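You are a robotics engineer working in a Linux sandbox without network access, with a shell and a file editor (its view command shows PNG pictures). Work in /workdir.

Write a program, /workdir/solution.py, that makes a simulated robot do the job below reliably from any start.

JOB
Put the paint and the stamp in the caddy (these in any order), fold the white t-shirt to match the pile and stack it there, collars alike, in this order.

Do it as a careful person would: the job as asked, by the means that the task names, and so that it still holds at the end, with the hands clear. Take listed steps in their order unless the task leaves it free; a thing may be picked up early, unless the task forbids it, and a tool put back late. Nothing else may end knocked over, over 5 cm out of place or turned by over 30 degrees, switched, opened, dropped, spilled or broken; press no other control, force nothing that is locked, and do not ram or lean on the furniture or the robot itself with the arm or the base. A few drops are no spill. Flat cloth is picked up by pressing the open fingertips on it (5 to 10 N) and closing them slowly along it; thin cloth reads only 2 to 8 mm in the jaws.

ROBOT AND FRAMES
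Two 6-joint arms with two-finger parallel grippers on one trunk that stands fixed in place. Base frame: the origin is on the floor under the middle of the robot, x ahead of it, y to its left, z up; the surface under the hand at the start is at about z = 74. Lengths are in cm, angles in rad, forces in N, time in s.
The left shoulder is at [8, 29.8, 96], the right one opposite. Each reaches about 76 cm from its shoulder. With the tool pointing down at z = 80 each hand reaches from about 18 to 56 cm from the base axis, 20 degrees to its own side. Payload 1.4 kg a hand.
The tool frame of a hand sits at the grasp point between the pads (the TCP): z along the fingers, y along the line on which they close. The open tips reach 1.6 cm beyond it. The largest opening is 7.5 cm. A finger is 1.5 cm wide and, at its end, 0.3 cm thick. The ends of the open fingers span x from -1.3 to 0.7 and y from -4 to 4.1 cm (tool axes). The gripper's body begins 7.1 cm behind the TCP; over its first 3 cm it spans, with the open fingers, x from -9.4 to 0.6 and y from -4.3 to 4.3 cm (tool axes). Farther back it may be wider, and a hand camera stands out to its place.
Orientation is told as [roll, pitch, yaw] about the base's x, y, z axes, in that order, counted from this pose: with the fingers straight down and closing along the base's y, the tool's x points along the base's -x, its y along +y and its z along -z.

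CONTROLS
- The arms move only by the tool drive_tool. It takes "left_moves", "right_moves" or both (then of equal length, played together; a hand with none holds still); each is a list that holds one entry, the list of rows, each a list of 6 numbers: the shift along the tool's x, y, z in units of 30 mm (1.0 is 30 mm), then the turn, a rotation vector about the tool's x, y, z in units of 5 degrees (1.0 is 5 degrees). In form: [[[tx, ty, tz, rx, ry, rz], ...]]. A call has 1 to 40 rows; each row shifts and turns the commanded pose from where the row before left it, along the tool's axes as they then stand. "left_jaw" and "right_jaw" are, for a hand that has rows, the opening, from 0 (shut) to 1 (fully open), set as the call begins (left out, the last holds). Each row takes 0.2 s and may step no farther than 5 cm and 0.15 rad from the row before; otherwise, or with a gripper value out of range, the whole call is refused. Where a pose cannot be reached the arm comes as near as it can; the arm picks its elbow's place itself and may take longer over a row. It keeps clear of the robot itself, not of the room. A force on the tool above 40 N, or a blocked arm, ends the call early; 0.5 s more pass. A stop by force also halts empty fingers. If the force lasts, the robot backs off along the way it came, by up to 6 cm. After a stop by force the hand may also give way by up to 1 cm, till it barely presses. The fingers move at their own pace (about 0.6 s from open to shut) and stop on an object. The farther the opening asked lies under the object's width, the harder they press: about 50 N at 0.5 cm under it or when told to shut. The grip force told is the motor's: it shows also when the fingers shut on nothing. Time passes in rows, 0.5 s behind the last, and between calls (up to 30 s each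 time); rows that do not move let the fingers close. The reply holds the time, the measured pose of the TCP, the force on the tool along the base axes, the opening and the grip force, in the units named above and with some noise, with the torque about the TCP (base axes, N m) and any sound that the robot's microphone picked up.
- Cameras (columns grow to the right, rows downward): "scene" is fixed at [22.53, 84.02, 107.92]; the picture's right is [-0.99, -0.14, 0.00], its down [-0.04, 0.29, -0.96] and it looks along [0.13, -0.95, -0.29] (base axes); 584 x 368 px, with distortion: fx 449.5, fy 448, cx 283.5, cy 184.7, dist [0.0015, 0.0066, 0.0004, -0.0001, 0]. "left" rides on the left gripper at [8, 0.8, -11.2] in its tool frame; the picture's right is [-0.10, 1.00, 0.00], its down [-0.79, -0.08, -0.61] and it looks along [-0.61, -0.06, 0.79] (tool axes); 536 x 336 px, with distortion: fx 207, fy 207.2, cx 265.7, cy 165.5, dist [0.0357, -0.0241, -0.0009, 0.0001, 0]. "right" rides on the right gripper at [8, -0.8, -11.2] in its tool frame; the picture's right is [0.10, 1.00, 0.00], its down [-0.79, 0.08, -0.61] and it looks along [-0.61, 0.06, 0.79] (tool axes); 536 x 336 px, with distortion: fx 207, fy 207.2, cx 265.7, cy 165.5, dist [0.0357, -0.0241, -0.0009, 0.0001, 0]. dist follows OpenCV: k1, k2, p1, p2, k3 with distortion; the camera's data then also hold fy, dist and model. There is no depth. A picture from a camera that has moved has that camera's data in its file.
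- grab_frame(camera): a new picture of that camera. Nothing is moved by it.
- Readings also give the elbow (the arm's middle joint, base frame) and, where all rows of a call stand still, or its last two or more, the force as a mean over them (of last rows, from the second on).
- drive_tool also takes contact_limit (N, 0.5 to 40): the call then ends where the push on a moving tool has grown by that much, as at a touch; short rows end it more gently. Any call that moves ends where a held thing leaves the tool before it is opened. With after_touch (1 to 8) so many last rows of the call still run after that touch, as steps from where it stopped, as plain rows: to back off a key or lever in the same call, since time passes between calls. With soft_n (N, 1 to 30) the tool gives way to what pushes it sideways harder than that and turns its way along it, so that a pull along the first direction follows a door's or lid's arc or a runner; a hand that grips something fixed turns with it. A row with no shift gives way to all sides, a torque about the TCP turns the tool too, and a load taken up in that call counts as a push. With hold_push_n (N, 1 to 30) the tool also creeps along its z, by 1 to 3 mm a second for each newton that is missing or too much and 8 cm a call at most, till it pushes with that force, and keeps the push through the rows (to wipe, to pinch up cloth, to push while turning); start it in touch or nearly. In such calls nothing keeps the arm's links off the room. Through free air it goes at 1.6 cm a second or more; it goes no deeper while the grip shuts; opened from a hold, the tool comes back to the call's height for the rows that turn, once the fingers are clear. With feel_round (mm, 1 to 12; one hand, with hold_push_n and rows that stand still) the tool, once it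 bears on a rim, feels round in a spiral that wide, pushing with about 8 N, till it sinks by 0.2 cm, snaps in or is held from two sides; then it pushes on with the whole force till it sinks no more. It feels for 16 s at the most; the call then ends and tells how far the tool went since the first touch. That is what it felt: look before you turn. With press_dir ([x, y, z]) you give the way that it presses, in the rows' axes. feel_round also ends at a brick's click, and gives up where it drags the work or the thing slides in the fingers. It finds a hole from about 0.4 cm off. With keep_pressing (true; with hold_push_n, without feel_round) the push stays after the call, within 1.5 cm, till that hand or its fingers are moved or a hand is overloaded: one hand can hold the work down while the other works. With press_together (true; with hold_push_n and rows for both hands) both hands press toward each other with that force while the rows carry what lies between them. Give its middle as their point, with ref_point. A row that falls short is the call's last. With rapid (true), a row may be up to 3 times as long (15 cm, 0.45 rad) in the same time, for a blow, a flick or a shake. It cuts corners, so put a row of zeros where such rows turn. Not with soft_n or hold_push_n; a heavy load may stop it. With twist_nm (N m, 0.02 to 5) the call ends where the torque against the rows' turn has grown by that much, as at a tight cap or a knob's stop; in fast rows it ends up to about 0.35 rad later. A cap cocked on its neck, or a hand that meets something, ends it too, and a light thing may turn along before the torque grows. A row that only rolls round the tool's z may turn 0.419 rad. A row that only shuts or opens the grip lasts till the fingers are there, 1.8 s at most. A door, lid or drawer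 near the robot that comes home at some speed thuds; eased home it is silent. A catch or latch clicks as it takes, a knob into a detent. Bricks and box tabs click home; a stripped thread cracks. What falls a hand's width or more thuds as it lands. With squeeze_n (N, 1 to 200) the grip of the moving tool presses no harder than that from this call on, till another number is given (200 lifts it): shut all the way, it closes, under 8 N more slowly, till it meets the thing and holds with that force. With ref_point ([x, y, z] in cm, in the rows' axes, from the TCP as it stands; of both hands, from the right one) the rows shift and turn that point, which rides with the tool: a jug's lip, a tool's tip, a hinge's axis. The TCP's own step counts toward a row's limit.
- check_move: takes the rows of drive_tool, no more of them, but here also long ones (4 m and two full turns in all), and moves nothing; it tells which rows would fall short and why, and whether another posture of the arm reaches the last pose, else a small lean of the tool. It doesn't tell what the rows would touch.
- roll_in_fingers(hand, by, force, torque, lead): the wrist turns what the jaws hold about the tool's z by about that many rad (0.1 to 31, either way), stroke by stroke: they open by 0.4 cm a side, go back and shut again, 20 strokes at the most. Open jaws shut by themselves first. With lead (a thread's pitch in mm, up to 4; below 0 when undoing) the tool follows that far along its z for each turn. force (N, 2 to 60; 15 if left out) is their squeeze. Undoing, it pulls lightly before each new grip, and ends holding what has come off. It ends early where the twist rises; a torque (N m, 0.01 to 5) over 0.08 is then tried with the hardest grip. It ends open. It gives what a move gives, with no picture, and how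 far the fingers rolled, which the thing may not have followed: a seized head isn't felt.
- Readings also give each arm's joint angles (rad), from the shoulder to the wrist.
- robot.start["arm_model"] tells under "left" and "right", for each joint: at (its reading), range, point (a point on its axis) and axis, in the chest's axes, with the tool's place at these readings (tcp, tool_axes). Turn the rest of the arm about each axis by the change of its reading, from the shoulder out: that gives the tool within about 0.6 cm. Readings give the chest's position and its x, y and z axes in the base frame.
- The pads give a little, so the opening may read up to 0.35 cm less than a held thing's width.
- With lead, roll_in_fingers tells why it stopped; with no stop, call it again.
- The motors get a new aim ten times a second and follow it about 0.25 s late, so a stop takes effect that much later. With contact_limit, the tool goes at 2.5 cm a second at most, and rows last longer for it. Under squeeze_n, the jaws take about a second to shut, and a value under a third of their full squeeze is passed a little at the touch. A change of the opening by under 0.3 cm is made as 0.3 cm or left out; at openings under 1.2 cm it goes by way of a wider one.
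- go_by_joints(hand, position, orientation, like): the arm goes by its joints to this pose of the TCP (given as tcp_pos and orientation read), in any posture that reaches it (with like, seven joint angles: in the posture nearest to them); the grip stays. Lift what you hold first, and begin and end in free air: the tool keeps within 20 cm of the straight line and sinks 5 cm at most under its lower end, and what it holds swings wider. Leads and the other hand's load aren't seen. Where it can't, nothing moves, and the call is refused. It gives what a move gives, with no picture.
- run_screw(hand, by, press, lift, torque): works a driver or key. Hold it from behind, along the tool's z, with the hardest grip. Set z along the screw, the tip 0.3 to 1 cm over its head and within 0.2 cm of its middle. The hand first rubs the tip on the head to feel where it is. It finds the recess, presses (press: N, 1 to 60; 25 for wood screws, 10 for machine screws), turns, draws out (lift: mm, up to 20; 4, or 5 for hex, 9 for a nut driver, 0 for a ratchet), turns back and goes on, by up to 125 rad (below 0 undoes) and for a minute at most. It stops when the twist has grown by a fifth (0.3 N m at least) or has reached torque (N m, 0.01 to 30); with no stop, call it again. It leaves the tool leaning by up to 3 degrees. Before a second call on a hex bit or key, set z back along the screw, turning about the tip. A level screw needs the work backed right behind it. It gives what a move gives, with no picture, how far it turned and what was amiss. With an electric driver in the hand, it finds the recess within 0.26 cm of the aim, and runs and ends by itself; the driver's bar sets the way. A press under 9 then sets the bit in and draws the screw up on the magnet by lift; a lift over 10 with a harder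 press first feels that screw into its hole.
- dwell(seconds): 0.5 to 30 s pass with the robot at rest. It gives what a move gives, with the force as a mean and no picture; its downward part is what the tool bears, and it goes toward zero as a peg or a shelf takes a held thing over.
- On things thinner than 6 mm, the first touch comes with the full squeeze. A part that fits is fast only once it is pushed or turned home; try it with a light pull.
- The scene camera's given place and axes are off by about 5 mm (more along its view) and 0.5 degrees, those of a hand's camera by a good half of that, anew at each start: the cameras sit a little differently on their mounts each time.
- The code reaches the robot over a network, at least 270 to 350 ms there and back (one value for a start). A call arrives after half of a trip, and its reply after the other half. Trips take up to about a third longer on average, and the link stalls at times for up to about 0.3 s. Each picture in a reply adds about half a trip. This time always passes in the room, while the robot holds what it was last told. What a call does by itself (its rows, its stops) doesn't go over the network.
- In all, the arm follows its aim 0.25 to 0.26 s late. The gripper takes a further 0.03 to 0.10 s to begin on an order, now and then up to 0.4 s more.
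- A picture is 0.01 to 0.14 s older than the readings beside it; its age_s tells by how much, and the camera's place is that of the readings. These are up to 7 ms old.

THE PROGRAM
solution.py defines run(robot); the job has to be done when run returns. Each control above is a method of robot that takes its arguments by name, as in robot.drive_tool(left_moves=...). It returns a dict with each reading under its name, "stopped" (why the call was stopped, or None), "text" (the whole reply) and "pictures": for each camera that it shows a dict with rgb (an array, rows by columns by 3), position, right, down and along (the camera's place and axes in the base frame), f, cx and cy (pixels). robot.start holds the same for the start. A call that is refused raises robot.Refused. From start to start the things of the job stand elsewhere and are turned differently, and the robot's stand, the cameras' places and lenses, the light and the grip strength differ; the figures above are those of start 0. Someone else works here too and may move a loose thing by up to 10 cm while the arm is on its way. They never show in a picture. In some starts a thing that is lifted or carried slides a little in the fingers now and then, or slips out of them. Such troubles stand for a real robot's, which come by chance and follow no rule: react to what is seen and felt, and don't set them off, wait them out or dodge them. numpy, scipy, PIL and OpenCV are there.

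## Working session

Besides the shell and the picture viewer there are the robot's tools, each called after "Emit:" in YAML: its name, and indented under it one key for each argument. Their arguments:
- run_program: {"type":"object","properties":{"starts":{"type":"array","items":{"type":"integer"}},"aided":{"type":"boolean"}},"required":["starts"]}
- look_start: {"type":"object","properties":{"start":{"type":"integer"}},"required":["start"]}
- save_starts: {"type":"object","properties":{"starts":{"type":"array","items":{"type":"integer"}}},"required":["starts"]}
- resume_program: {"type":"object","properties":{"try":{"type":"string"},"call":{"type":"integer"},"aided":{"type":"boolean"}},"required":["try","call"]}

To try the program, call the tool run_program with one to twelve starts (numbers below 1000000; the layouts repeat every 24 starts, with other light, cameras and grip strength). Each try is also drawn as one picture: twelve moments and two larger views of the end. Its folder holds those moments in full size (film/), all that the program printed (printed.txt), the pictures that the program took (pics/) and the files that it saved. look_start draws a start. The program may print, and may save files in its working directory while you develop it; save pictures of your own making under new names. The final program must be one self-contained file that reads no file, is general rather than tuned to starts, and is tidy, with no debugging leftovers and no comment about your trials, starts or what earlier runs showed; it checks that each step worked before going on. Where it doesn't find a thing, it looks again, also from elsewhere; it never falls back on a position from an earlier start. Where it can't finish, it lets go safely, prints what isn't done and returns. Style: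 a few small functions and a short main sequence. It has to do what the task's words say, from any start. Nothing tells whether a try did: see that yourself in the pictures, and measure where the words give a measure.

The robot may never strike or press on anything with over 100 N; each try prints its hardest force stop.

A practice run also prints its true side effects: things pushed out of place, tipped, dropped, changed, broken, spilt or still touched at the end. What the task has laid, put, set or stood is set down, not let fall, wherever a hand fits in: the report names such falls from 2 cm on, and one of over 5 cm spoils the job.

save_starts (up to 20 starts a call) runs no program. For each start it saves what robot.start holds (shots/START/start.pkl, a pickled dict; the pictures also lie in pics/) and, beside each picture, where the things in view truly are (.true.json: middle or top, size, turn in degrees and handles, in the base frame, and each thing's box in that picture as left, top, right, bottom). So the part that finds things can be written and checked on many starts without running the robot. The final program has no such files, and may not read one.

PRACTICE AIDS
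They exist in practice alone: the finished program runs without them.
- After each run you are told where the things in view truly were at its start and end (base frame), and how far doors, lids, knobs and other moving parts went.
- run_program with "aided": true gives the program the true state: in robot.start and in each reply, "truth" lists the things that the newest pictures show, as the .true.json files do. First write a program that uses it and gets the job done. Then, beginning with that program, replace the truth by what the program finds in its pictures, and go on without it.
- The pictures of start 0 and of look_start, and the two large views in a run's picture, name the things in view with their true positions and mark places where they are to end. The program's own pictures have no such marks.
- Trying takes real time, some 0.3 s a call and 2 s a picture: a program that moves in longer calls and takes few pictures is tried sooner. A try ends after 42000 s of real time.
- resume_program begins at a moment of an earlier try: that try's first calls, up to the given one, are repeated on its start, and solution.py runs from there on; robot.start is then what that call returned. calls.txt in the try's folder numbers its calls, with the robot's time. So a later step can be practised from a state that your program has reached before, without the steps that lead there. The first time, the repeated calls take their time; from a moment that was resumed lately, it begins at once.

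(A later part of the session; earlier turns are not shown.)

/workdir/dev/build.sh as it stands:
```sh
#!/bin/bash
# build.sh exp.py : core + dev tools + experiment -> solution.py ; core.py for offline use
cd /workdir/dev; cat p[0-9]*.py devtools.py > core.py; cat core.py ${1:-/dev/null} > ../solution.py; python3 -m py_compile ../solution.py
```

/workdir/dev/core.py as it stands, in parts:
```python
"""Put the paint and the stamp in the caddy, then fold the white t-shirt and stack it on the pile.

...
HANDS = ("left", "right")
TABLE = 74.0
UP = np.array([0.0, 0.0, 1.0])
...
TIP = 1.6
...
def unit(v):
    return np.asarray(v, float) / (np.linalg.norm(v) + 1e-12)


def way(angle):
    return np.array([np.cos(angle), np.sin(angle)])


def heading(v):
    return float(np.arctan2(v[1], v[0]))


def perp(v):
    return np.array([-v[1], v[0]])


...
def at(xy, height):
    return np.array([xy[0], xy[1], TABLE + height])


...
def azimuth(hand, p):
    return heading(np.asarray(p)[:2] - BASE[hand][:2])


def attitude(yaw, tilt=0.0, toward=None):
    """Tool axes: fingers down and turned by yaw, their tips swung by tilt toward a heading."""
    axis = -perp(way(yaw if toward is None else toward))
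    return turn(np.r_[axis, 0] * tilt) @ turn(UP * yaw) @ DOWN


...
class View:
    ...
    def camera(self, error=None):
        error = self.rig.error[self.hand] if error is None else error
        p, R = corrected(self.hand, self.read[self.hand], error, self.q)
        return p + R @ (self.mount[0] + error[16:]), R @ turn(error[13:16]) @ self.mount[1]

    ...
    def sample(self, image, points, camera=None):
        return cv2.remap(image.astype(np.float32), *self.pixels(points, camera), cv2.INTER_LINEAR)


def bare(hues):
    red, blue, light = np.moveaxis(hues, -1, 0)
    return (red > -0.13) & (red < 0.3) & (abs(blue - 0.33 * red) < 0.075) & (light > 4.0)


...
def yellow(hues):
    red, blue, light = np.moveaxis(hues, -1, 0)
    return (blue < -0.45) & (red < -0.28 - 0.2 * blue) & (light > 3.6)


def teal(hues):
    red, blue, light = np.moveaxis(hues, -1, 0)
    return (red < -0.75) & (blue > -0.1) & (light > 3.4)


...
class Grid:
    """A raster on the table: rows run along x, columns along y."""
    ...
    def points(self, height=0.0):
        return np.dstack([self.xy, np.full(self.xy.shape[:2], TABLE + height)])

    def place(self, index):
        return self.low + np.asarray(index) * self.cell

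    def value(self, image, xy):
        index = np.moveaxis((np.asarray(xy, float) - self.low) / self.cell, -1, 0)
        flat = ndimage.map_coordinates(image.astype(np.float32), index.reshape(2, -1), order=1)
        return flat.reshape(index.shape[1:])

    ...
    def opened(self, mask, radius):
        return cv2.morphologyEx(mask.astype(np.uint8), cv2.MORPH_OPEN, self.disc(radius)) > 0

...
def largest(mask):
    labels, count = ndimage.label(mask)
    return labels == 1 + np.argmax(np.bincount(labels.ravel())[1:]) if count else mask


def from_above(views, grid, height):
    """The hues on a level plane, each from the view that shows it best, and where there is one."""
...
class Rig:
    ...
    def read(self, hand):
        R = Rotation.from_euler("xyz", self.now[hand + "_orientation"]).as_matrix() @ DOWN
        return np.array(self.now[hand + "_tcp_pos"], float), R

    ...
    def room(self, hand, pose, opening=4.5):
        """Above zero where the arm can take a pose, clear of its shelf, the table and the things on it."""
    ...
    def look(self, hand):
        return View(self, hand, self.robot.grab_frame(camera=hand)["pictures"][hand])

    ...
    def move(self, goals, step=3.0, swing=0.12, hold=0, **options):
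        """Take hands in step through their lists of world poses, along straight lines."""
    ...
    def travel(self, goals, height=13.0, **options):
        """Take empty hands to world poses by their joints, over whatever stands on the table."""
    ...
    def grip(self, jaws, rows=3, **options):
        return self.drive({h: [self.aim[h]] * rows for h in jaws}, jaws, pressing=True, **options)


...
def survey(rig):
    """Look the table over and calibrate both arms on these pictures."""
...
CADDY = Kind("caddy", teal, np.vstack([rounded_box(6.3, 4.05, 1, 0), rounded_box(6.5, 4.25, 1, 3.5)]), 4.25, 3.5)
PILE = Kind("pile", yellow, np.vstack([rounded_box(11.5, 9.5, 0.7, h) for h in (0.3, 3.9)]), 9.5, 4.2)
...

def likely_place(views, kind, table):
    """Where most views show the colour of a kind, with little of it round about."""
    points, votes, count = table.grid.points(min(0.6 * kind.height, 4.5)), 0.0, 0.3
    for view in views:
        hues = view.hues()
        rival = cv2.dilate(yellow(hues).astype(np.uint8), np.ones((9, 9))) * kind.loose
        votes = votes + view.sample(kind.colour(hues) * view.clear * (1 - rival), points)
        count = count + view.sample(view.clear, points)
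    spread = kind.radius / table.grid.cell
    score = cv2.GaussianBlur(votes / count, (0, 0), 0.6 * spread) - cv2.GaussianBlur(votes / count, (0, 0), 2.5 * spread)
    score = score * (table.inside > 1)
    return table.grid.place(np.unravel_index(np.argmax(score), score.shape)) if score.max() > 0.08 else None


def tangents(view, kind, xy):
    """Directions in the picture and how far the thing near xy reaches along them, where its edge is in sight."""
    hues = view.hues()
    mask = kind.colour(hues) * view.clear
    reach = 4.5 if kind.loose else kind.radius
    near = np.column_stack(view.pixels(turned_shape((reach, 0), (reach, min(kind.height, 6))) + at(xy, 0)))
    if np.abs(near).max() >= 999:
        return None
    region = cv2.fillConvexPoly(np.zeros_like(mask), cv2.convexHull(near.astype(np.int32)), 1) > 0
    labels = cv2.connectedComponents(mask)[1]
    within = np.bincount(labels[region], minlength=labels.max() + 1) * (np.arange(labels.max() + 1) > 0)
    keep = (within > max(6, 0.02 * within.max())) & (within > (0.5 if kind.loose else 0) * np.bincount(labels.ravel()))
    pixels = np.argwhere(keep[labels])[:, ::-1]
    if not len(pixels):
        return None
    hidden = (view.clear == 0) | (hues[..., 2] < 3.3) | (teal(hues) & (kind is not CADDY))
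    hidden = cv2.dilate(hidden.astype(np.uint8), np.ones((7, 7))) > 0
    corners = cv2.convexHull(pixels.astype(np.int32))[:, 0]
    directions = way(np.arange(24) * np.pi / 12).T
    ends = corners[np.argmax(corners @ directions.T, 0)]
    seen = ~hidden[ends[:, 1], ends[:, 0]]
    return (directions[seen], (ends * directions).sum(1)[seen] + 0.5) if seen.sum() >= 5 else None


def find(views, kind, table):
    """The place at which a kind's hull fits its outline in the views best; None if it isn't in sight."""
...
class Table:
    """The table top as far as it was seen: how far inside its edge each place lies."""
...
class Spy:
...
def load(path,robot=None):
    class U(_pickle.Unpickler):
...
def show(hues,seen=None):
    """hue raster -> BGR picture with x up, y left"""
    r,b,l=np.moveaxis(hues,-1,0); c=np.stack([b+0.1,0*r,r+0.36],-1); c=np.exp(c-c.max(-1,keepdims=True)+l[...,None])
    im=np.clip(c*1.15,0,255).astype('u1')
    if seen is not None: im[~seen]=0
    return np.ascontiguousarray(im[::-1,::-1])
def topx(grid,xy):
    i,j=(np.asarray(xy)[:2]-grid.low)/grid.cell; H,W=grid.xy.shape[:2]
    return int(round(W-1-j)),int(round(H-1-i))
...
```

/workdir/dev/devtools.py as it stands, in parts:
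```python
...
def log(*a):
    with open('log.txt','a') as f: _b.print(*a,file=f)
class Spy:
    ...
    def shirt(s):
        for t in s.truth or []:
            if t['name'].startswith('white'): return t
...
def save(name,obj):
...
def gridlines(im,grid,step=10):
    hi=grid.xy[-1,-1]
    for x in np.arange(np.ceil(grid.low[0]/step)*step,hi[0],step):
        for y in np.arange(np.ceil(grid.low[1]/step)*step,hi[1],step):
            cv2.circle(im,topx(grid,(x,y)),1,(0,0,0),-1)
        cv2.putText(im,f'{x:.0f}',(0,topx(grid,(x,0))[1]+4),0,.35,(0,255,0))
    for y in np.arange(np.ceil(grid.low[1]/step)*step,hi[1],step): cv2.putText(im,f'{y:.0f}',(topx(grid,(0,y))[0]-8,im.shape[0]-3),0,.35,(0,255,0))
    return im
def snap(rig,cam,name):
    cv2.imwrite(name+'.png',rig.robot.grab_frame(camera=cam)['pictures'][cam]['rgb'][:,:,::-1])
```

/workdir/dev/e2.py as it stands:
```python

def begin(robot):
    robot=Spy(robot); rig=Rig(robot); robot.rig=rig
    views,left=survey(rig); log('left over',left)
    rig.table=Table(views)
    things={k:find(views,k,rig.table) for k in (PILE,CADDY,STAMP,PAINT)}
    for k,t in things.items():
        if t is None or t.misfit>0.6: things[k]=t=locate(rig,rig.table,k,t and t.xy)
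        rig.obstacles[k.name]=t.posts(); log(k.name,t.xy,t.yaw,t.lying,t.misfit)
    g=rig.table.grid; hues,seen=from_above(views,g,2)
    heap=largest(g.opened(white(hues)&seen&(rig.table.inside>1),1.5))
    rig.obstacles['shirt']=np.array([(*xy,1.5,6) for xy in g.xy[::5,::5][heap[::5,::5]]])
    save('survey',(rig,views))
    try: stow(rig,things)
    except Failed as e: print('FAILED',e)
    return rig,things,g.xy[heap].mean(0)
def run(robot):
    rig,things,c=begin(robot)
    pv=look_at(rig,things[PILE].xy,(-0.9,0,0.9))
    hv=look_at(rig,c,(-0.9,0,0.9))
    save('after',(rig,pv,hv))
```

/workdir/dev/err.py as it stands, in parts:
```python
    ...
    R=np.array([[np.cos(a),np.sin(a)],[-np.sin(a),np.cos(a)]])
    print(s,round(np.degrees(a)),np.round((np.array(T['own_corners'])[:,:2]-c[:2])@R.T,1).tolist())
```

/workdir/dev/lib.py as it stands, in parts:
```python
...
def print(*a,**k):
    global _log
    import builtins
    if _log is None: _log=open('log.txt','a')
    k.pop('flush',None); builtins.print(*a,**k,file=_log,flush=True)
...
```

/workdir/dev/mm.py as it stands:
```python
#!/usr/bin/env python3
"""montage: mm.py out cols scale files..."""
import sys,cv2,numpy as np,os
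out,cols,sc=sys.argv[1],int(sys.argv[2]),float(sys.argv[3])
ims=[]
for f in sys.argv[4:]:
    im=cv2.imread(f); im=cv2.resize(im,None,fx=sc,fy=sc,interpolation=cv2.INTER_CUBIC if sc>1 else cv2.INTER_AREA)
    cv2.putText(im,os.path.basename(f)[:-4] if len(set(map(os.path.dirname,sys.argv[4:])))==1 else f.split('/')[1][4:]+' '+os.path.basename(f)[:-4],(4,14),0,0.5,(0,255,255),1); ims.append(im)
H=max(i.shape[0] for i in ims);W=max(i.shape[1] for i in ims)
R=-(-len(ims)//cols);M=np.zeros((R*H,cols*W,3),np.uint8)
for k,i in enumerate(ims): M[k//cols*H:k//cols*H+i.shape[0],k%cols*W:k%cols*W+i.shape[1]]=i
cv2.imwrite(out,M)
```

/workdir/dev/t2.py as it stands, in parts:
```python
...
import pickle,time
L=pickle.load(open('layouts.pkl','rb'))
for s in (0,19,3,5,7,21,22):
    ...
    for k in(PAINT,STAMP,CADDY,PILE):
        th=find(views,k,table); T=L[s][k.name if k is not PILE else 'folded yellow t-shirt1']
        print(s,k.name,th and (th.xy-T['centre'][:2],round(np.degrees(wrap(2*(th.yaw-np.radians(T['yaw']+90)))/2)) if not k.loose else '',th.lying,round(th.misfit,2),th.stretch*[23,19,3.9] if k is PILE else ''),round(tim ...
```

```bash
cd /workdir; sed -n '20,60p' runs/009_start0/log.txt | cut -c1-170; ls runs/009_start0/pics | tr '\n' ' '; dev/mm.py dev/v.png 3 1 $(ls runs/009_start0/pics/*.png | sed -n '20,28p')
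```

```text
#37 t=57.9 w=60 begin/survey/tour/travel | r [ 27.36 -51.4  100.96] F[2.9, -1.2, 0.7] o7.5 g0.0
#39 t=60.3 w=62 begin/survey/tour/travel | r [ 11.75 -63.33  99.13] F[0.6, -1.8, 0.5] o7.5 g0.1
#41 t=62.9 w=66 begin/survey/tour/travel | r [ 25.75 -43.96  99.84] F[2.4, -3.2, 0.8] o7.5 g0.0
left over 0.11975925131626884
pile [ 44.32 -33.67] 0.3833240828658967 False 0.30122421387064124
caddy [37.86 33.63] 0.00756743227366684 False 0.1998382428656167
stamp [54.55 10.02] 0.06255338678863694 False 0.1024523931197751
paint [44.69 24.03] -0.17687327644471446 False 0.19990365532370655
#42 t=72.6 w=94 begin/stow/put_in_caddy/pick_up/travel | l [54.48 10.41 87.19] F[-9.3, 3.9, -1.4] o7.5 g0.0 | r [ 25.51 -43.78  99.96] F[-1.7, 0.0, -1.4] o7.5 g0.1
#44 t=75.3 w=97 begin/stow/put_in_caddy/pick_up/move | l [54.78 10.17 78.94] F[1.3, -0.4, 0.7] o6.19 g0.0
#45 t=79.7 w=101 begin/stow/put_in_caddy/pick_up/grip | l [54.67 10.18 78.5 ] F[-0.6, 1.5, -0.1] o2.6 g15.4
#46 t=83.6 w=106 begin/stow/put_in_caddy/carry/move | l [35.28 32.86 84.12] F[0.6, 0.2, 0.8] o2.6 g14.7
#48 t=85.7 w=108 begin/stow/put_in_caddy/move | l [35.16 33.1  80.14] F[1.1, -0.2, 1.6] o2.6 g15.0
#49 t=87.1 w=110 begin/stow/put_in_caddy/move | l [35.26 33.21 78.8 ] F[0.4, -0.9, 4.5] o2.6 g15.0
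#50 t=89.2 w=112 begin/stow/put_in_caddy/grip | l [35.27 33.16 78.83] F[-0.2, 0.1, 0.7] o4.2 g0.0
#51 t=90.9 w=114 begin/stow/put_in_caddy/move | l [35.07 33.2  86.89] F[-1.0, -0.2, -2.2] o4.2 g0.1
#52 t=92.9 w=116 begin/stow/locate/look_at/travel | l [39.65 33.87 88.24] F[-4.9, -0.2, -1.1] o7.5 g0.1 | r [ 25.58 -43.79 100.05] F[-1.0, 0.2, -0.4] o7.5 g0.1
#54 t=96.2 w=119 begin/stow/locate/look_at/travel | l [39.82 33.55 88.32] F[0.8, -0.5, 0.9] o7.5 g0.2 | r [ 25.59 -43.79 100.05] F[-0.9, 0.6, -0.1] o7.5 g0.1
#56 t=99.4 w=122 begin/stow/locate/look_at/travel | l [ 29.89  34.3  100.03] F[2.0, -0.3, 0.7] o7.5 g0.0 | r [ 46.64 -73.08  90.08] F[2.5, -3.4, 0.2] o7.5 g0.1
#58 t=102.7 w=125 begin/stow/locate/look_at/travel | l [ 29.71  34.22 100.03] F[1.7, -0.3, 1.2] o7.5 g0.2 | r [ 45.77 -74.47  89.57] F[-6.5, 7.7, -1.4] o7.5 g0.0
#60 t=106.0 w=129 begin/stow/locate/look_at/travel | l [ 29.7   34.19 100.02] F[1.1, 0.3, 0.7] o7.5 g0.2 | r [ 44.14 -72.76  89.33] F[5.1, -5.2, -0.2] o7.5 g0.0
#62 t=109.2 w=132 begin/stow/locate/look_at/travel | l [ 29.61  34.17 100.  ] F[1.4, 0.2, 1.1] o7.5 g0.1 | r [ 42.78 -73.79  89.63] F[2.9, -3.7, 1.2] o7.5 g0.1
#64 t=112.6 w=135 begin/stow/locate/look_at/travel | l [29.6  34.16 99.99] F[1.5, 0.7, -0.2] o7.5 g0.2 | r [ 43.66 -73.67  90.96] F[-6.4, 7.3, -1.7] o7.5 g0.1
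#66 t=116.0 w=138 begin/stow/locate/look_at/travel | l [29.58 34.16 99.88] F[0.8, 0.0, -0.2] o7.5 g0.1 | r [ 42.11 -74.83  90.61] F[6.2, -8.1, 1.1] o7.5 g0.1
#68 t=119.4 w=142 _run_code/look_at/travel | l [29.57 34.12 99.94] F[1.0, -0.1, 0.5] o7.5 g0.1 | r [ 46.6  -34.14  88.31] F[-3.3, 0.9, -0.9] o7.5 g0.1
#70 t=122.3 w=145 _run_code/look_at/travel | l [29.57 34.11 99.94] F[-0.4, -0.4, -0.5] o7.5 g0.1 | r [ 44.08 -33.74  93.27] F[-3.8, -0.8, -1.8] o7.5 g0.0
#72 t=125.1 w=148 _run_code/look_at/travel | l [ 29.63  34.13 100.02] F[-0.7, -0.2, -0.7] o7.5 g0.0 | r [ 46.49 -33.73  89.31] F[-4.8, -0.4, -1.2] o7.5 g0.0
#74 t=128.1 w=150 _run_code/look_at/travel | l [ 29.63  34.13 100.03] F[-0.8, -0.3, -0.2] o7.5 g0.0 | r [33.7  -8.8  88.32] F[-1.3, -1.2, -0.4] o7.5 g0.0
#76 t=130.9 w=153 _run_code/look_at/travel | l [ 29.65  34.16 100.03] F[0.4, 0.0, 0.5] o7.5 g0.1 | r [33.71 -8.57 88.72] F[-1.7, -2.0, -0.7] o7.5 g0.1
#78 t=134.0 w=156 _run_code/look_at/travel | l [ 29.63  34.19 100.04] F[0.3, -0.5, 0.0] o7.5 g0.0 | r [33.46 -8.54 88.48] F[-0.1, -2.5, -0.1] o7.5 g0.0
000_left.json 000_left.png 000_right.json 000_right.png 000_scene.json 000_scene.png 003_left.json 003_left.png 006_left.json 006_left.png 008_left.json 008_left.png 011_left.json 011_left.png 013_left.json 013_left.png 016_left.json 016_left.png 018_left.json 018_left.png 021_left.json 021_left.png 025_right.json 025_right.png 027_right.json 027_right.png 030_right.json 030_right.png 032_right.json 032_right.png 035_right.json 035_right.png 037_right.json 037_right.png 040_right.json 040_right.png 042_right.json 042_right.png 044_right.json 044_right.png 047_right.json 047_right.png 050_right.json 050_right.png 054_left.json 054_left.png 059_left.json 059_left.png 067_left.json 067_left.png 070_left.json 070_left.png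 072_right.json 072_right.png 075_right.json 075_right.png 077_right.json 077_right.png 080_right.json 080_right.png 082_right.json 082_right.png 085_right.json 085_right.png 087_right.json 087_right.png 090_right.json 090_right.png 092_right.json 092_right.png 094_right.json 094_right.png 097_right.json 097_right.png 099_right.json 099_right.png 
```

View /workdir/dev/v.png

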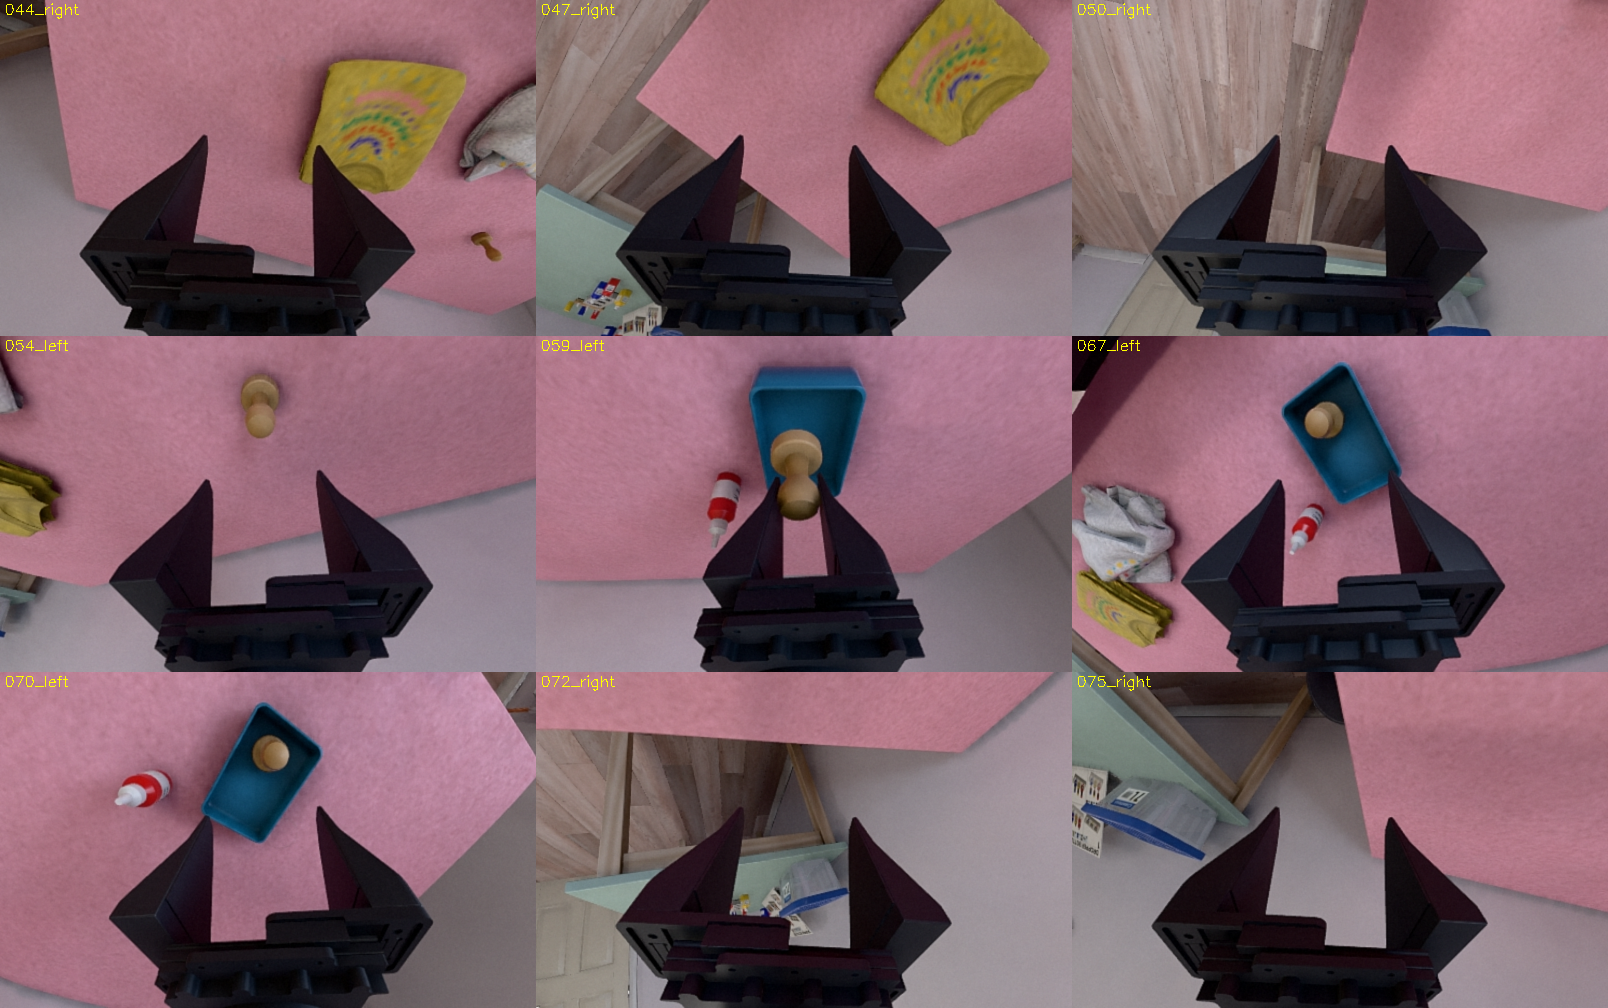

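```bash
cd /workdir/dev; cat > t5.py <<'E'
from core import *
import sys
T=[]
for s in [0, 1, 3, 4, 5, 7, 12, 17, 18, 19, 21, 22]:
    rig,views=load(f'../runs/009_start{s}/survey.pkl')
    table=Table(views); g=table.grid
    hues,seen=from_above(views,g,0); im=show(hues,seen)
    im=cv2.resize(im,None,fx=1.5,fy=1.5)
    for m,c in((table.inside>0,(0,255,0)),(largest(g.opened(bare(hues)&seen,1.5)),(255,0,0))):
        cv2.drawContours(im,cv2.findContours(cv2.resize(m[::-1,::-1].astype('u1'),None,fx=1.5,fy=1.5),cv2.RETR_EXTERNAL,1)[0],-1,c,1)
    cv2.putText(im,str(s),(5,20),0,.7,(0,255,255),2);T.append(im)
cv2.imwrite('v.png',np.vstack([np.hstack(T[i:i+4]) for i in range(0,12,4)]))
E
python3 t5.py
```

```text
(no output)
```

View /workdir/dev/v.png

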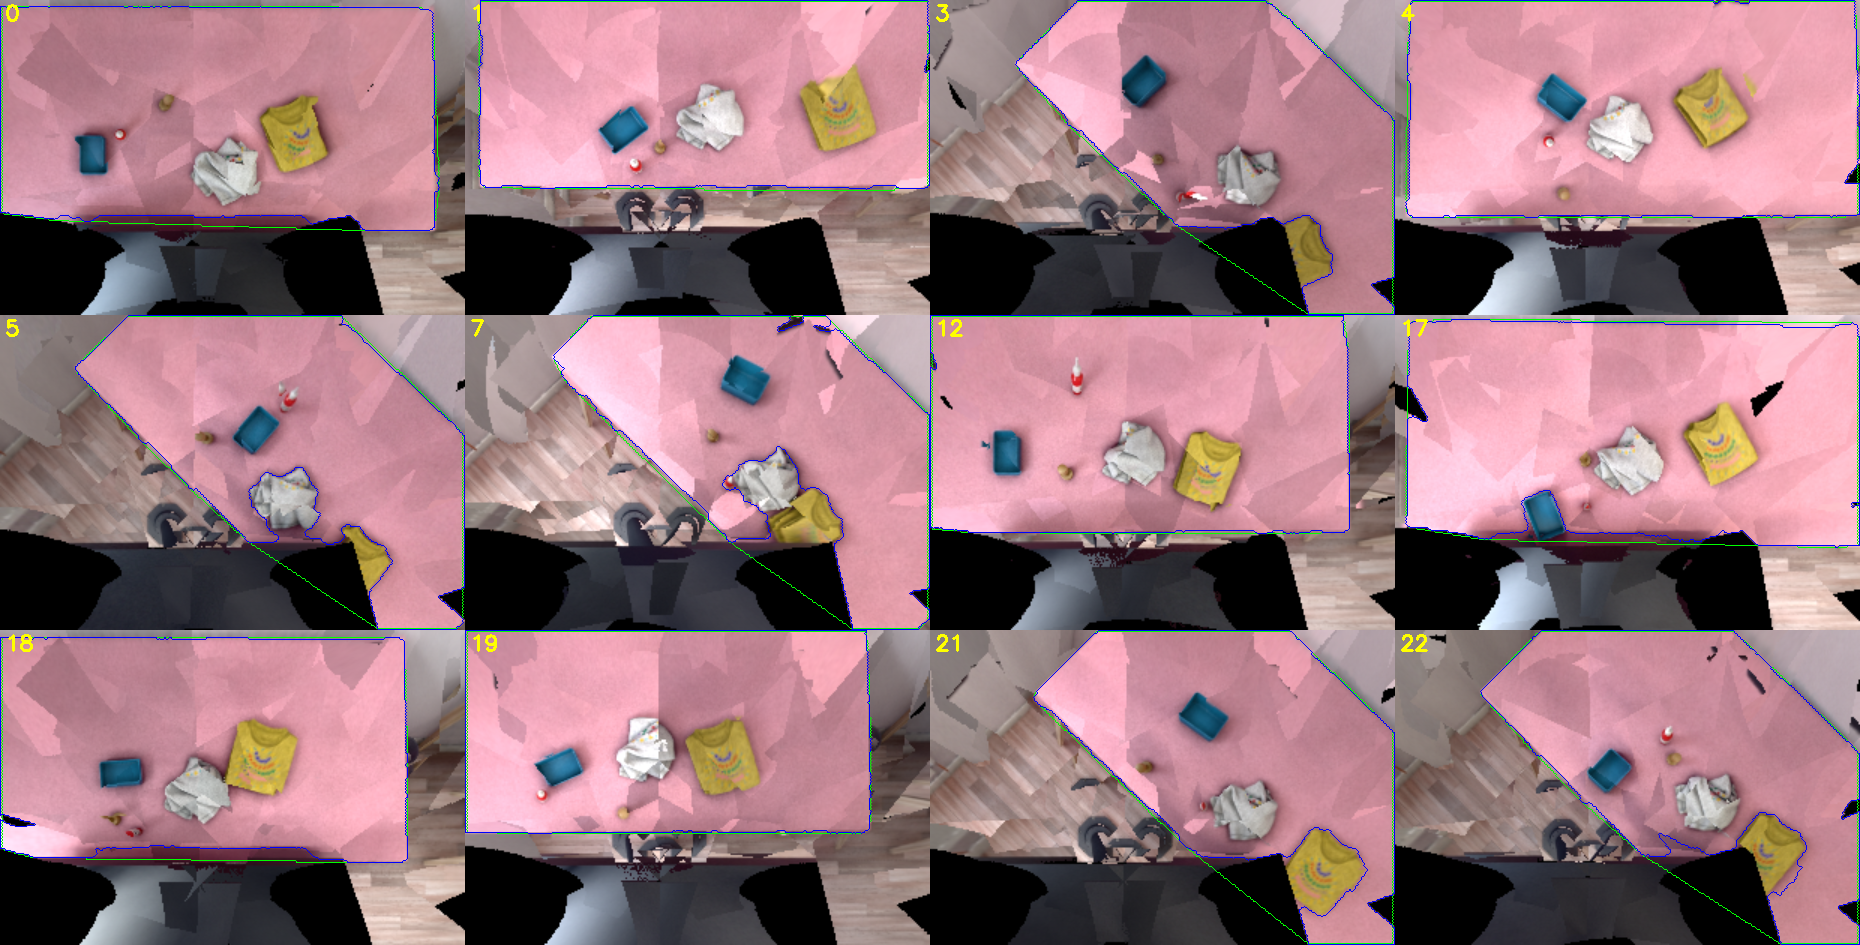

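```bash
cd /workdir/dev; python3 - <<'E'
s=open('p5_things.py').read()
a=s.index("def likely_place"); b=s.index("def tangents")
s=s[:a]+'''def likely_place(views, kind, table):
    """Where most views show the colour of a kind, with little of it round about."""
    grid, height, votes, count = table.grid, min(0.6 * kind.height, 4.5), 0.0, 0.3
    for view in views:
        hues, eye = view.hues(), view.camera()[0]
        clear = view.clear * (cv2.blur(1.0 * yellow(hues), (25, 25)) < (0.2 if kind.loose else 2))
        behind = eye[:2] + (grid.xy - eye[:2]) * (eye[2] - TABLE) / (eye[2] - TABLE - height)
        on_table = grid.value(table.inside, behind) > 0.5
        votes = votes + on_table * view.sample(kind.colour(hues) * clear, grid.points(height))
        count = count + on_table * view.sample(view.clear, grid.points(height))
    near, round_about = (cv2.GaussianBlur(votes / count, (0, 0), k * kind.radius / grid.cell) for k in (0.6, 2.5))
    score = near - round_about
    return grid.place(np.unravel_index(np.argmax(score), score.shape)) if score.max() > 0.08 else None


'''+s[b:]
s=s.replace("    hidden = (view.clear == 0) | (hues[..., 2] < 3.3) | (teal(hues) & (kind is not CADDY))\n","    hidden = (view.clear == 0) | (hues[..., 2] < 3.3)\n")
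open('p5_things.py','w').write(s)
E
./build.sh e2.py; cat > t6.py <<'E'
from core import *
import pickle
L=pickle.load(open('layouts.pkl','rb'))
T=[];U=[]
for s in [0, 3, 5, 7, 18, 22]:
    rig,pv,hv=load(f'../runs/009_start{s}/after.pkl')
    P=L[s]['folded yellow t-shirt1']; c=np.array(P['centre'][:2]); g=Grid(c-18,c+18,.12)
    hues,seen=from_above(pv,g,4); im=show(hues,seen); a=np.radians(P['yaw'])
    cv2.polylines(im,[np.array([topx(g,c+way(a)*i*9.45+perp(way(a))*j*11.45) for i,j in((1,1),(1,-1),(-1,-1),(-1,1))])],True,(0,255,0)); T.append(im)
    th=find(pv,PILE,rig.table); print(s,len(pv),th.xy-c,th.stretch,th.misfit,np.degrees(th.yaw-a))
    c=np.array(L[s]['white t-shirt']['centre'][:2]); g=Grid(c-18,c+18,.12)
    hues,seen=from_above(hv,g,1); im=show(hues,seen)
    for k,p in enumerate(L[s]['white t-shirt']['own_corners']+[L[s]['white t-shirt']['neck']]): cv2.putText(im,'hHsSn'[k],topx(g,p),0,.5,(255,0,0))
    U.append(im)
cv2.imwrite('v.png',np.vstack([np.hstack([i[:300,:300] for i in X]) for X in(T,U)]))
E
python3 t6.py
```

```text
0 3 [-0.63 -0.12] [0.86 0.92 0.81] 0.25402507516009565 90.02561309017473
3 3 [-0.45 -0.29] [0.9  0.92 0.92] 0.2512617684331097 270.5557709004465
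5 3 [-0.83 -0.16] [0.95 0.9  0.94] 0.42346633105801595 90.3969190984506
7 3 [-0.42 -0.14] [0.86 0.93 0.89] 0.3602548907698899 270.1570471840241
18 3 [-0.92  0.03] [0.89 0.93 0.71] 0.20109568390533114 269.7425728406699
22 3 [-0.27 -0.24] [0.88 0.89 0.99] 0.2744073985600756 271.26892682425853
```

View /workdir/dev/v.png

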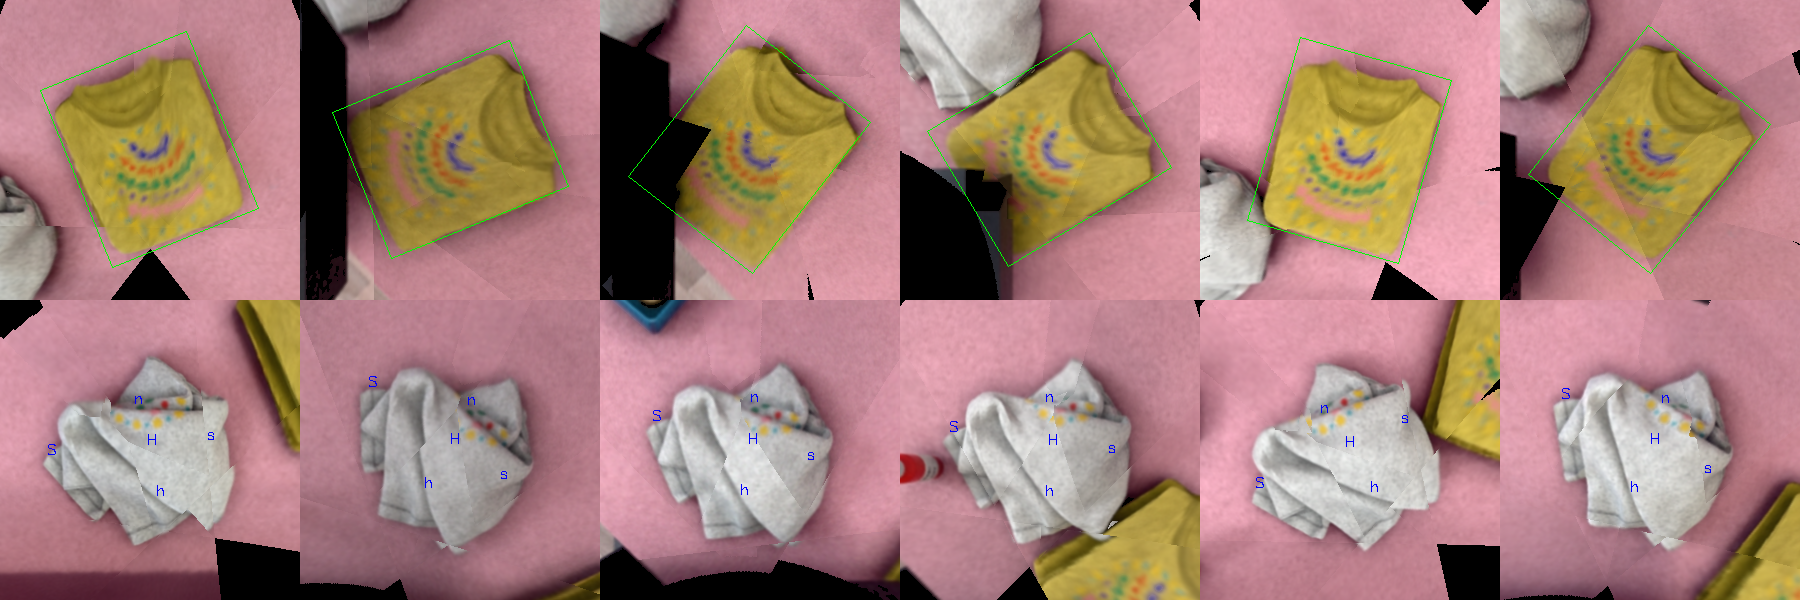

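```bash
cd /workdir/dev; python3 - <<'E'
s=open('e2.py').read()
open('x0_begin.py','w').write(s[:s.index('def run(')]+'''
def variant(): return int(_os.getcwd().split('start')[-1])//24
def truth(rig):
    rig.look('left') if not rig.robot.shirt() else 0
    return rig.robot.shirt()
def tip_pose(xy,yaw,tilt,above=0.0):
    R=attitude(yaw,tilt)
    return at(xy,above+0.7*abs(np.sin(tilt)))-R@[-0.3,0,TIP],R
def xpinch(rig,spots,width=3.5,depth=1.4,style='direct',clear=7):
    """spots: hand -> (xy,yaw,tilt)"""
    up={h:tip_pose(*s,clear) for h,s in spots.items()}
    rig.travel(up,jaws={h:width for h in spots})
    rig.move({h:[tip_pose(*s,1.5)] for h,s in spots.items()},step=2.5)
    rig.move({h:[tip_pose(*s,-depth)] for h,s in spots.items()},step=1.0,pressing=True)
    for h,s in spots.items(): log('  pressed',h,rig.pose(h)[0]-tip_pose(*s)[0])
    if style=='direct': rig.grip({h:0 for h in spots},rows=3)
    elif style=='slow': rig.grip({h:0 for h in spots},rows=6,squeeze_n=40)
    elif style=='push': rig.grip({h:0 for h in spots},rows=6,hold_push_n=7)
def hang(hand,xy,h,yaw,rig,least=0.0):
    for tilt in np.arange(least,1.5,0.05):
        pose=at(xy,h),attitude(yaw,tilt,azimuth(hand,xy))
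        if rig.room(hand,pose,0)>0.04: return pose
    log('no pose',hand,xy,h); return pose
GT=Grid((10,-40),(80,40),0.2)
def xoverview(rig,name,y0=0):
    rig.travel({h:(at((28,y0+13*(1 if h=='left' else -1)),26.5),attitude(0)) for h in HANDS},jaws={h:7.5 for h in HANDS})
    vs=[rig.look(h) for h in HANDS]
    hues,seen=from_above(vs,GT,0.5); im=gridlines(show(hues,seen),GT); t=rig.robot.shirt()
    if t:
        for k,p in enumerate(t['own_corners']+[t['neck']]): cv2.putText(im,'hHsSn'[k],topx(GT,p),0,.45,(255,0,0))
        log('TRUTH',name,t)
    cv2.imwrite(name+'.png',im); save(name,(rig,vs,t)); return t
''')
E
cat > build.sh <<'E'
#!/bin/bash
cd /workdir/dev; cat p[0-9]*.py devtools.py x0_begin.py > core.py; cat core.py ${1:-/dev/null} > ../solution.py; python3 -m py_compile ../solution.py
E
cat > e3.py <<'E'

def run(robot):
    rig,things,c=begin(robot); V=variant()
    rig.obstacles.pop('shirt')
    t=xoverview(rig,'o0'); c=np.array(t['centre'][:2]); ex=unit(np.array(t['neck'][:2])-c); ey=perp(ex); phi=heading(ex)
    W=lambda a,b: c+a*ex+b*ey
    width=[3.5,3.5,3.5,2.2,5,3.5,3.5,3.5][V]; style=['direct','slow','push','slow','slow','slow','slow','slow'][V]
    depth=[1.4,1.4,1.0,1.4,1.4,2.4,1.4,1.4][V]
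    sl=(W(1.2,10.2),phi-1.57,0.65) if V!=6 else (W(1.2,10.8),phi,0.0)
    sr=(W(9,-4),phi-0.42,0.1)
    if V==7:
        xpinch(rig,{'left':sl},width,depth,style)
        rig.move({'left':[hang('left',(42,2),20,-0.7,rig),hang('left',(55,2),52,-0.5,rig)]}); snap(rig,'scene','s0')
        rig.move({'left':[hang('left',(42,2),25,-0.7,rig),hang('left',(22,2),5,-0.9,rig),hang('left',(22,2),2.5,-0.9,rig)]})
        rig.grip({'left':4}); xoverview(rig,'o1'); return
    xpinch(rig,{'left':sl,'right':sr},width,depth,style)
    def pair(x,gap,h,least=0): return {'left':[hang('left',(x,gap/2),h,-0.7,rig,least)],'right':[hang('right',(x,-gap/2),h,0.7,rig,least)]}
    rig.move({h:[(rig.pose(h)[0]+6*UP,rig.pose(h)[1])] for h in HANDS}); snap(rig,'left','l0'); snap(rig,'right','r0')
    rig.move(pair(46,20,22)); rig.move(pair(56,22,48)); snap(rig,'scene','s0')
    for gap in range(25,45,3):
        rig.move(pair(56,gap,48),pressing=True,hold=2)
        got=np.linalg.norm(rig.pose('left')[0]-rig.pose('right')[0]); log('gap',gap,got)
        if gap-got>2.2: break
    snap(rig,'scene','s1'); gap=got-1
    A=[pair(62,gap,46),pair(45,gap,24),pair(30,gap,8),pair(23,gap,3)]
    rig.move({h:sum((a[h] for a in A),[]) for h in HANDS}); snap(rig,'scene','s2')
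    rig.grip({h:4 for h in HANDS}); xoverview(rig,'o1')
E
./build.sh e3.py
```

```text
(no output)
```

Emit:
run_program:
  starts: [16,40,64,88,112,136,160,184]
  aided: true

```text
start 16: the program ran to its end; ended at 213 s after 126 calls; force stops 0; side effects: none; picture: runs/010_start16/film.png
truly, at the start (base frame, cm): paint middle [31.9, 19.3, 78.7], turned -107.0 degrees; caddy top [38.0, 33.5, 74.4], turned -90.0 degrees; stamp middle [30.8, 11.3, 77.1], turned -14.0 degrees; white t-shirt middle [39.5, -12.1, 76.2], its own corners (two of the hem, then the upper outer ends) [[34.9, -15.2, 74.3], [39.8, -11.4, 74.2], [43.7, -17.7, 74.1], [33.4, -1.4, 74.1]], the middle of its top edge [43.5, -7.9, 74.2], 22% lying open; caddy middle [38.0, 33.5, 75.7], turned -90.0 degrees
truly, at the end (base frame, cm): paint middle [41.4, 31.3, 79.1], turned -110.0 degrees; caddy top [38.0, 33.2, 74.4], turned -92.0 degrees; stamp middle [37.1, 33.8, 76.0], turned -121.0 degrees; white t-shirt middle [36.2, -1.5, 75.3], its own corners (two of the hem, then the upper outer ends) [[40.6, 0.1, 77.3], [50.2, 11.4, 74.2], [51.8, -9.9, 74.1], [37.6, -7.8, 74.5]], the middle of its top edge [30.4, -13.1, 74.8], 44% lying open; caddy middle [38.0, 33.2, 75.7], turned -92.0 degrees; folded yellow t-shirt middle [42.8, -45.7, 77.1], turned -77.0 degrees; folded yellow t-shirt middle [43.8, -44.5, 75.0], turned -80.0 degrees
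FAILED the paint was not found

start 40: the program ran to its end; ended at 229 s after 137 calls; force stops 0; side effects: none; picture: runs/010_start40/film.png
truly, at the start (base frame, cm): paint middle [31.9, 19.3, 78.7], turned -107.0 degrees; caddy top [38.0, 33.5, 74.4], turned -90.0 degrees; stamp middle [30.8, 11.3, 77.1], turned -14.0 degrees; white t-shirt middle [39.5, -12.1, 76.2], its own corners (two of the hem, then the upper outer ends) [[34.9, -15.1, 74.3], [39.8, -11.4, 74.2], [43.7, -17.7, 74.1], [33.4, -1.4, 74.1]], the middle of its top edge [43.5, -7.9, 74.2], 22% lying open; caddy middle [38.0, 33.5, 75.7], turned -90.0 degrees
truly, at the end (base frame, cm): paint middle [31.9, 19.3, 78.7], turned -107.0 degrees; caddy top [38.0, 33.5, 74.4], turned -90.0 degrees; stamp middle [35.1, 34.2, 77.5], turned 32.0 degrees; white t-shirt middle [34.4, -0.1, 75.9], its own corners (two of the hem, then the upper outer ends) [[38.2, -0.2, 77.6], [44.8, 3.1, 76.7], [46.6, -4.7, 74.1], [37.7, 5.2, 76.5]], the middle of its top edge [31.4, -8.6, 75.4], 29% lying open; caddy middle [38.0, 33.5, 75.7], turned -90.0 degrees; folded yellow t-shirt middle [42.8, -45.7, 77.1], turned -77.0 degrees; folded yellow t-shirt middle [43.9, -44.5, 75.0], turned -80.0 degrees
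FAILED the paint was not found

start 64: the program ran to its end; ended at 170 s after 106 calls; force stops 0; side effects: none; picture: runs/010_start64/film.png
truly, at the start (base frame, cm): paint middle [31.9, 19.3, 78.7], turned -107.0 degrees; caddy top [38.0, 33.5, 74.4], turned -90.0 degrees; stamp middle [30.8, 11.3, 77.1], turned -14.0 degrees; white t-shirt middle [39.5, -12.1, 76.2], its own corners (two of the hem, then the upper outer ends) [[34.9, -15.2, 74.3], [39.8, -11.4, 74.2], [43.7, -17.7, 74.1], [33.4, -1.4, 74.1]], the middle of its top edge [43.5, -7.9, 74.2], 22% lying open; caddy middle [38.0, 33.5, 75.7], turned -90.0 degrees
truly, at the end (base frame, cm): paint middle [31.9, 19.3, 78.7], turned -106.0 degrees; caddy top [38.0, 33.5, 74.4], turned -90.0 degrees; stamp middle [35.0, 33.0, 77.5], turned 30.0 degrees; white t-shirt middle [39.5, -12.1, 76.2], its own corners (two of the hem, then the upper outer ends) [[34.9, -15.2, 74.3], [39.8, -11.4, 74.2], [43.7, -17.7, 74.1], [33.4, -1.4, 74.1]], the middle of its top edge [43.5, -7.9, 74.2], 22% lying open; caddy middle [38.0, 33.5, 75.7], turned -90.0 degrees; folded yellow t-shirt middle [42.8, -45.7, 77.1], turned -77.0 degrees; folded yellow t-shirt middle [43.8, -44.5, 75.0], turned -80.0 degrees
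FAILED the paint was not found

start 88: the program ran to its end; ended at 181 s after 104 calls; force stops 0; side effects: none; picture: runs/010_start88/film.png
truly, at the start (base frame, cm): paint middle [31.9, 19.3, 78.7], turned -107.0 degrees; caddy top [38.0, 33.5, 74.4], turned -90.0 degrees; stamp middle [30.8, 11.3, 77.1], turned -14.0 degrees; white t-shirt middle [39.5, -12.1, 76.2], its own corners (two of the hem, then the upper outer ends) [[34.9, -15.2, 74.3], [39.8, -11.4, 74.2], [43.7, -17.7, 74.1], [33.4, -1.4, 74.1]], the middle of its top edge [43.5, -7.9, 74.2], 22% lying open; caddy middle [38.0, 33.5, 75.7], turned -90.0 degrees
truly, at the end (base frame, cm): paint middle [41.4, 34.4, 79.1], turned -76.0 degrees; caddy top [38.0, 33.5, 74.4], turned -90.0 degrees; stamp middle [35.0, 33.2, 77.5], turned 30.0 degrees; white t-shirt middle [48.1, -23.5, 75.6], its own corners (two of the hem, then the upper outer ends) [[64.4, -21.6, 74.7], [69.3, -25.8, 75.5], [53.5, -15.3, 74.1], [39.7, -17.5, 74.1]], the middle of its top edge [33.2, -17.8, 76.2], 37% lying open; caddy middle [38.0, 33.5, 75.7], turned -90.0 degrees; folded yellow t-shirt middle [42.8, -45.7, 77.1], turned -77.0 degrees; folded yellow t-shirt middle [43.8, -44.5, 75.0], turned -80.0 degrees

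start 112: the program ran to its end; ended at 166 s after 98 calls; force stops 0; side effects: none; picture: runs/010_start112/film.png
truly, at the start (base frame, cm): paint middle [31.9, 19.3, 78.7], turned -107.0 degrees; caddy top [38.0, 33.5, 74.4], turned -90.0 degrees; stamp middle [30.8, 11.3, 77.1], turned -14.0 degrees; white t-shirt middle [39.5, -12.1, 76.2], its own corners (two of the hem, then the upper outer ends) [[34.9, -15.1, 74.3], [39.8, -11.4, 74.2], [43.7, -17.7, 74.1], [33.4, -1.4, 74.1]], the middle of its top edge [43.5, -7.9, 74.2], 22% lying open; caddy middle [38.0, 33.5, 75.7], turned -90.0 degrees
truly, at the end (base frame, cm): paint middle [40.8, 32.3, 79.1], turned -80.0 degrees; caddy top [38.0, 33.5, 74.4], turned -90.0 degrees; stamp middle [35.1, 33.2, 77.5], turned 30.0 degrees; white t-shirt middle [37.8, -0.3, 75.7], its own corners (two of the hem, then the upper outer ends) [[43.3, 4.5, 78.8], [48.6, 9.6, 74.2], [51.6, -10.4, 74.6], [42.5, 2.9, 78.4]], the middle of its top edge [32.6, -7.3, 76.9], 30% lying open; caddy middle [38.0, 33.5, 75.7], turned -90.0 degrees; folded yellow t-shirt middle [42.8, -45.7, 77.1], turned -77.0 degrees; folded yellow t-shirt middle [43.9, -44.5, 75.0], turned -80.0 degrees

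start 136: the program ran to its end; ended at 221 s after 137 calls; force stops 0; side effects: none; picture: runs/010_start136/film.png
truly, at the start (base frame, cm): paint middle [31.9, 19.3, 78.7], turned -107.0 degrees; caddy top [38.0, 33.5, 74.4], turned -90.0 degrees; stamp middle [30.8, 11.3, 77.1], turned -14.0 degrees; white t-shirt middle [39.5, -12.1, 76.2], its own corners (two of the hem, then the upper outer ends) [[34.9, -15.2, 74.3], [39.8, -11.4, 74.2], [43.7, -17.7, 74.1], [33.4, -1.4, 74.1]], the middle of its top edge [43.5, -7.9, 74.2], 22% lying open; caddy middle [38.0, 33.5, 75.7], turned -90.0 degrees
truly, at the end (base frame, cm): paint middle [31.9, 19.3, 78.7], turned -107.0 degrees; caddy top [38.0, 33.5, 74.4], turned -90.0 degrees; stamp middle [35.0, 33.1, 77.5], turned 30.0 degrees; white t-shirt middle [37.1, -1.5, 75.8], its own corners (two of the hem, then the upper outer ends) [[40.4, 11.4, 75.5], [48.1, 9.1, 74.2], [50.4, -12.2, 75.2], [39.7, -0.5, 76.1]], the middle of its top edge [30.8, -11.4, 76.1], 35% lying open; caddy middle [38.0, 33.5, 75.7], turned -90.0 degrees; folded yellow t-shirt middle [42.8, -45.7, 77.1], turned -77.0 degrees; folded yellow t-shirt middle [43.8, -44.5, 75.0], turned -80.0 degrees
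FAILED the paint was not found

start 160: the program ran to its end; ended at 168 s after 100 calls; force stops 0; side effects: none; picture: runs/010_start160/film.png
truly, at the start (base frame, cm): paint middle [31.9, 19.3, 78.7], turned -107.0 degrees; caddy top [38.0, 33.5, 74.4], turned -90.0 degrees; stamp middle [30.8, 11.3, 77.1], turned -14.0 degrees; white t-shirt middle [39.5, -12.1, 76.2], its own corners (two of the hem, then the upper outer ends) [[34.9, -15.2, 74.3], [39.8, -11.4, 74.2], [43.7, -17.7, 74.1], [33.4, -1.4, 74.1]], the middle of its top edge [43.5, -7.9, 74.2], 22% lying open; caddy middle [38.0, 33.5, 75.7], turned -90.0 degrees
truly, at the end (base frame, cm): paint middle [41.4, 32.6, 79.1], turned -78.0 degrees; caddy top [38.0, 33.5, 74.4], turned -90.0 degrees; stamp middle [35.1, 33.3, 77.5], turned 30.0 degrees; white t-shirt middle [43.7, -8.4, 75.7], its own corners (two of the hem, then the upper outer ends) [[36.6, -6.9, 74.1], [41.6, -10.4, 74.1], [43.7, -17.5, 74.1], [44.4, 5.9, 74.1]], the middle of its top edge [53.0, -7.5, 74.4], 30% lying open; caddy middle [38.0, 33.5, 75.7], turned -90.0 degrees; folded yellow t-shirt middle [42.8, -45.7, 77.1], turned -77.0 degrees; folded yellow t-shirt middle [43.8, -44.5, 75.0], turned -80.0 degrees

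start 184: the program ran to its end; ended at 157 s after 92 calls; force stops 0; side effects: none; picture: runs/010_start184/film.png
truly, at the start (base frame, cm): paint middle [31.9, 19.3, 78.7], turned -107.0 degrees; caddy top [38.0, 33.5, 74.4], turned -90.0 degrees; stamp middle [30.8, 11.3, 77.1], turned -14.0 degrees; white t-shirt middle [39.5, -12.1, 76.2], its own corners (two of the hem, then the upper outer ends) [[34.9, -15.1, 74.3], [39.8, -11.4, 74.2], [43.7, -17.7, 74.1], [33.4, -1.4, 74.1]], the middle of its top edge [43.5, -7.9, 74.2], 22% lying open; caddy middle [38.0, 33.5, 75.7], turned -90.0 degrees
truly, at the end (base frame, cm): paint middle [41.5, 32.4, 79.1], turned -80.0 degrees; caddy top [38.0, 33.5, 74.4], turned -90.0 degrees; stamp middle [34.8, 33.3, 77.5], turned 30.0 degrees; white t-shirt middle [39.5, -12.1, 76.2], its own corners (two of the hem, then the upper outer ends) [[34.9, -15.1, 74.3], [39.8, -11.4, 74.2], [43.7, -17.7, 74.1], [33.4, -1.4, 74.1]], the middle of its top edge [43.5, -7.9, 74.2], 22% lying open; caddy middle [38.0, 33.5, 75.7], turned -90.0 degrees; folded yellow t-shirt middle [42.8, -45.7, 77.1], turned -77.0 degrees; folded yellow t-shirt middle [43.9, -44.5, 75.0], turned -80.0 degrees
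```

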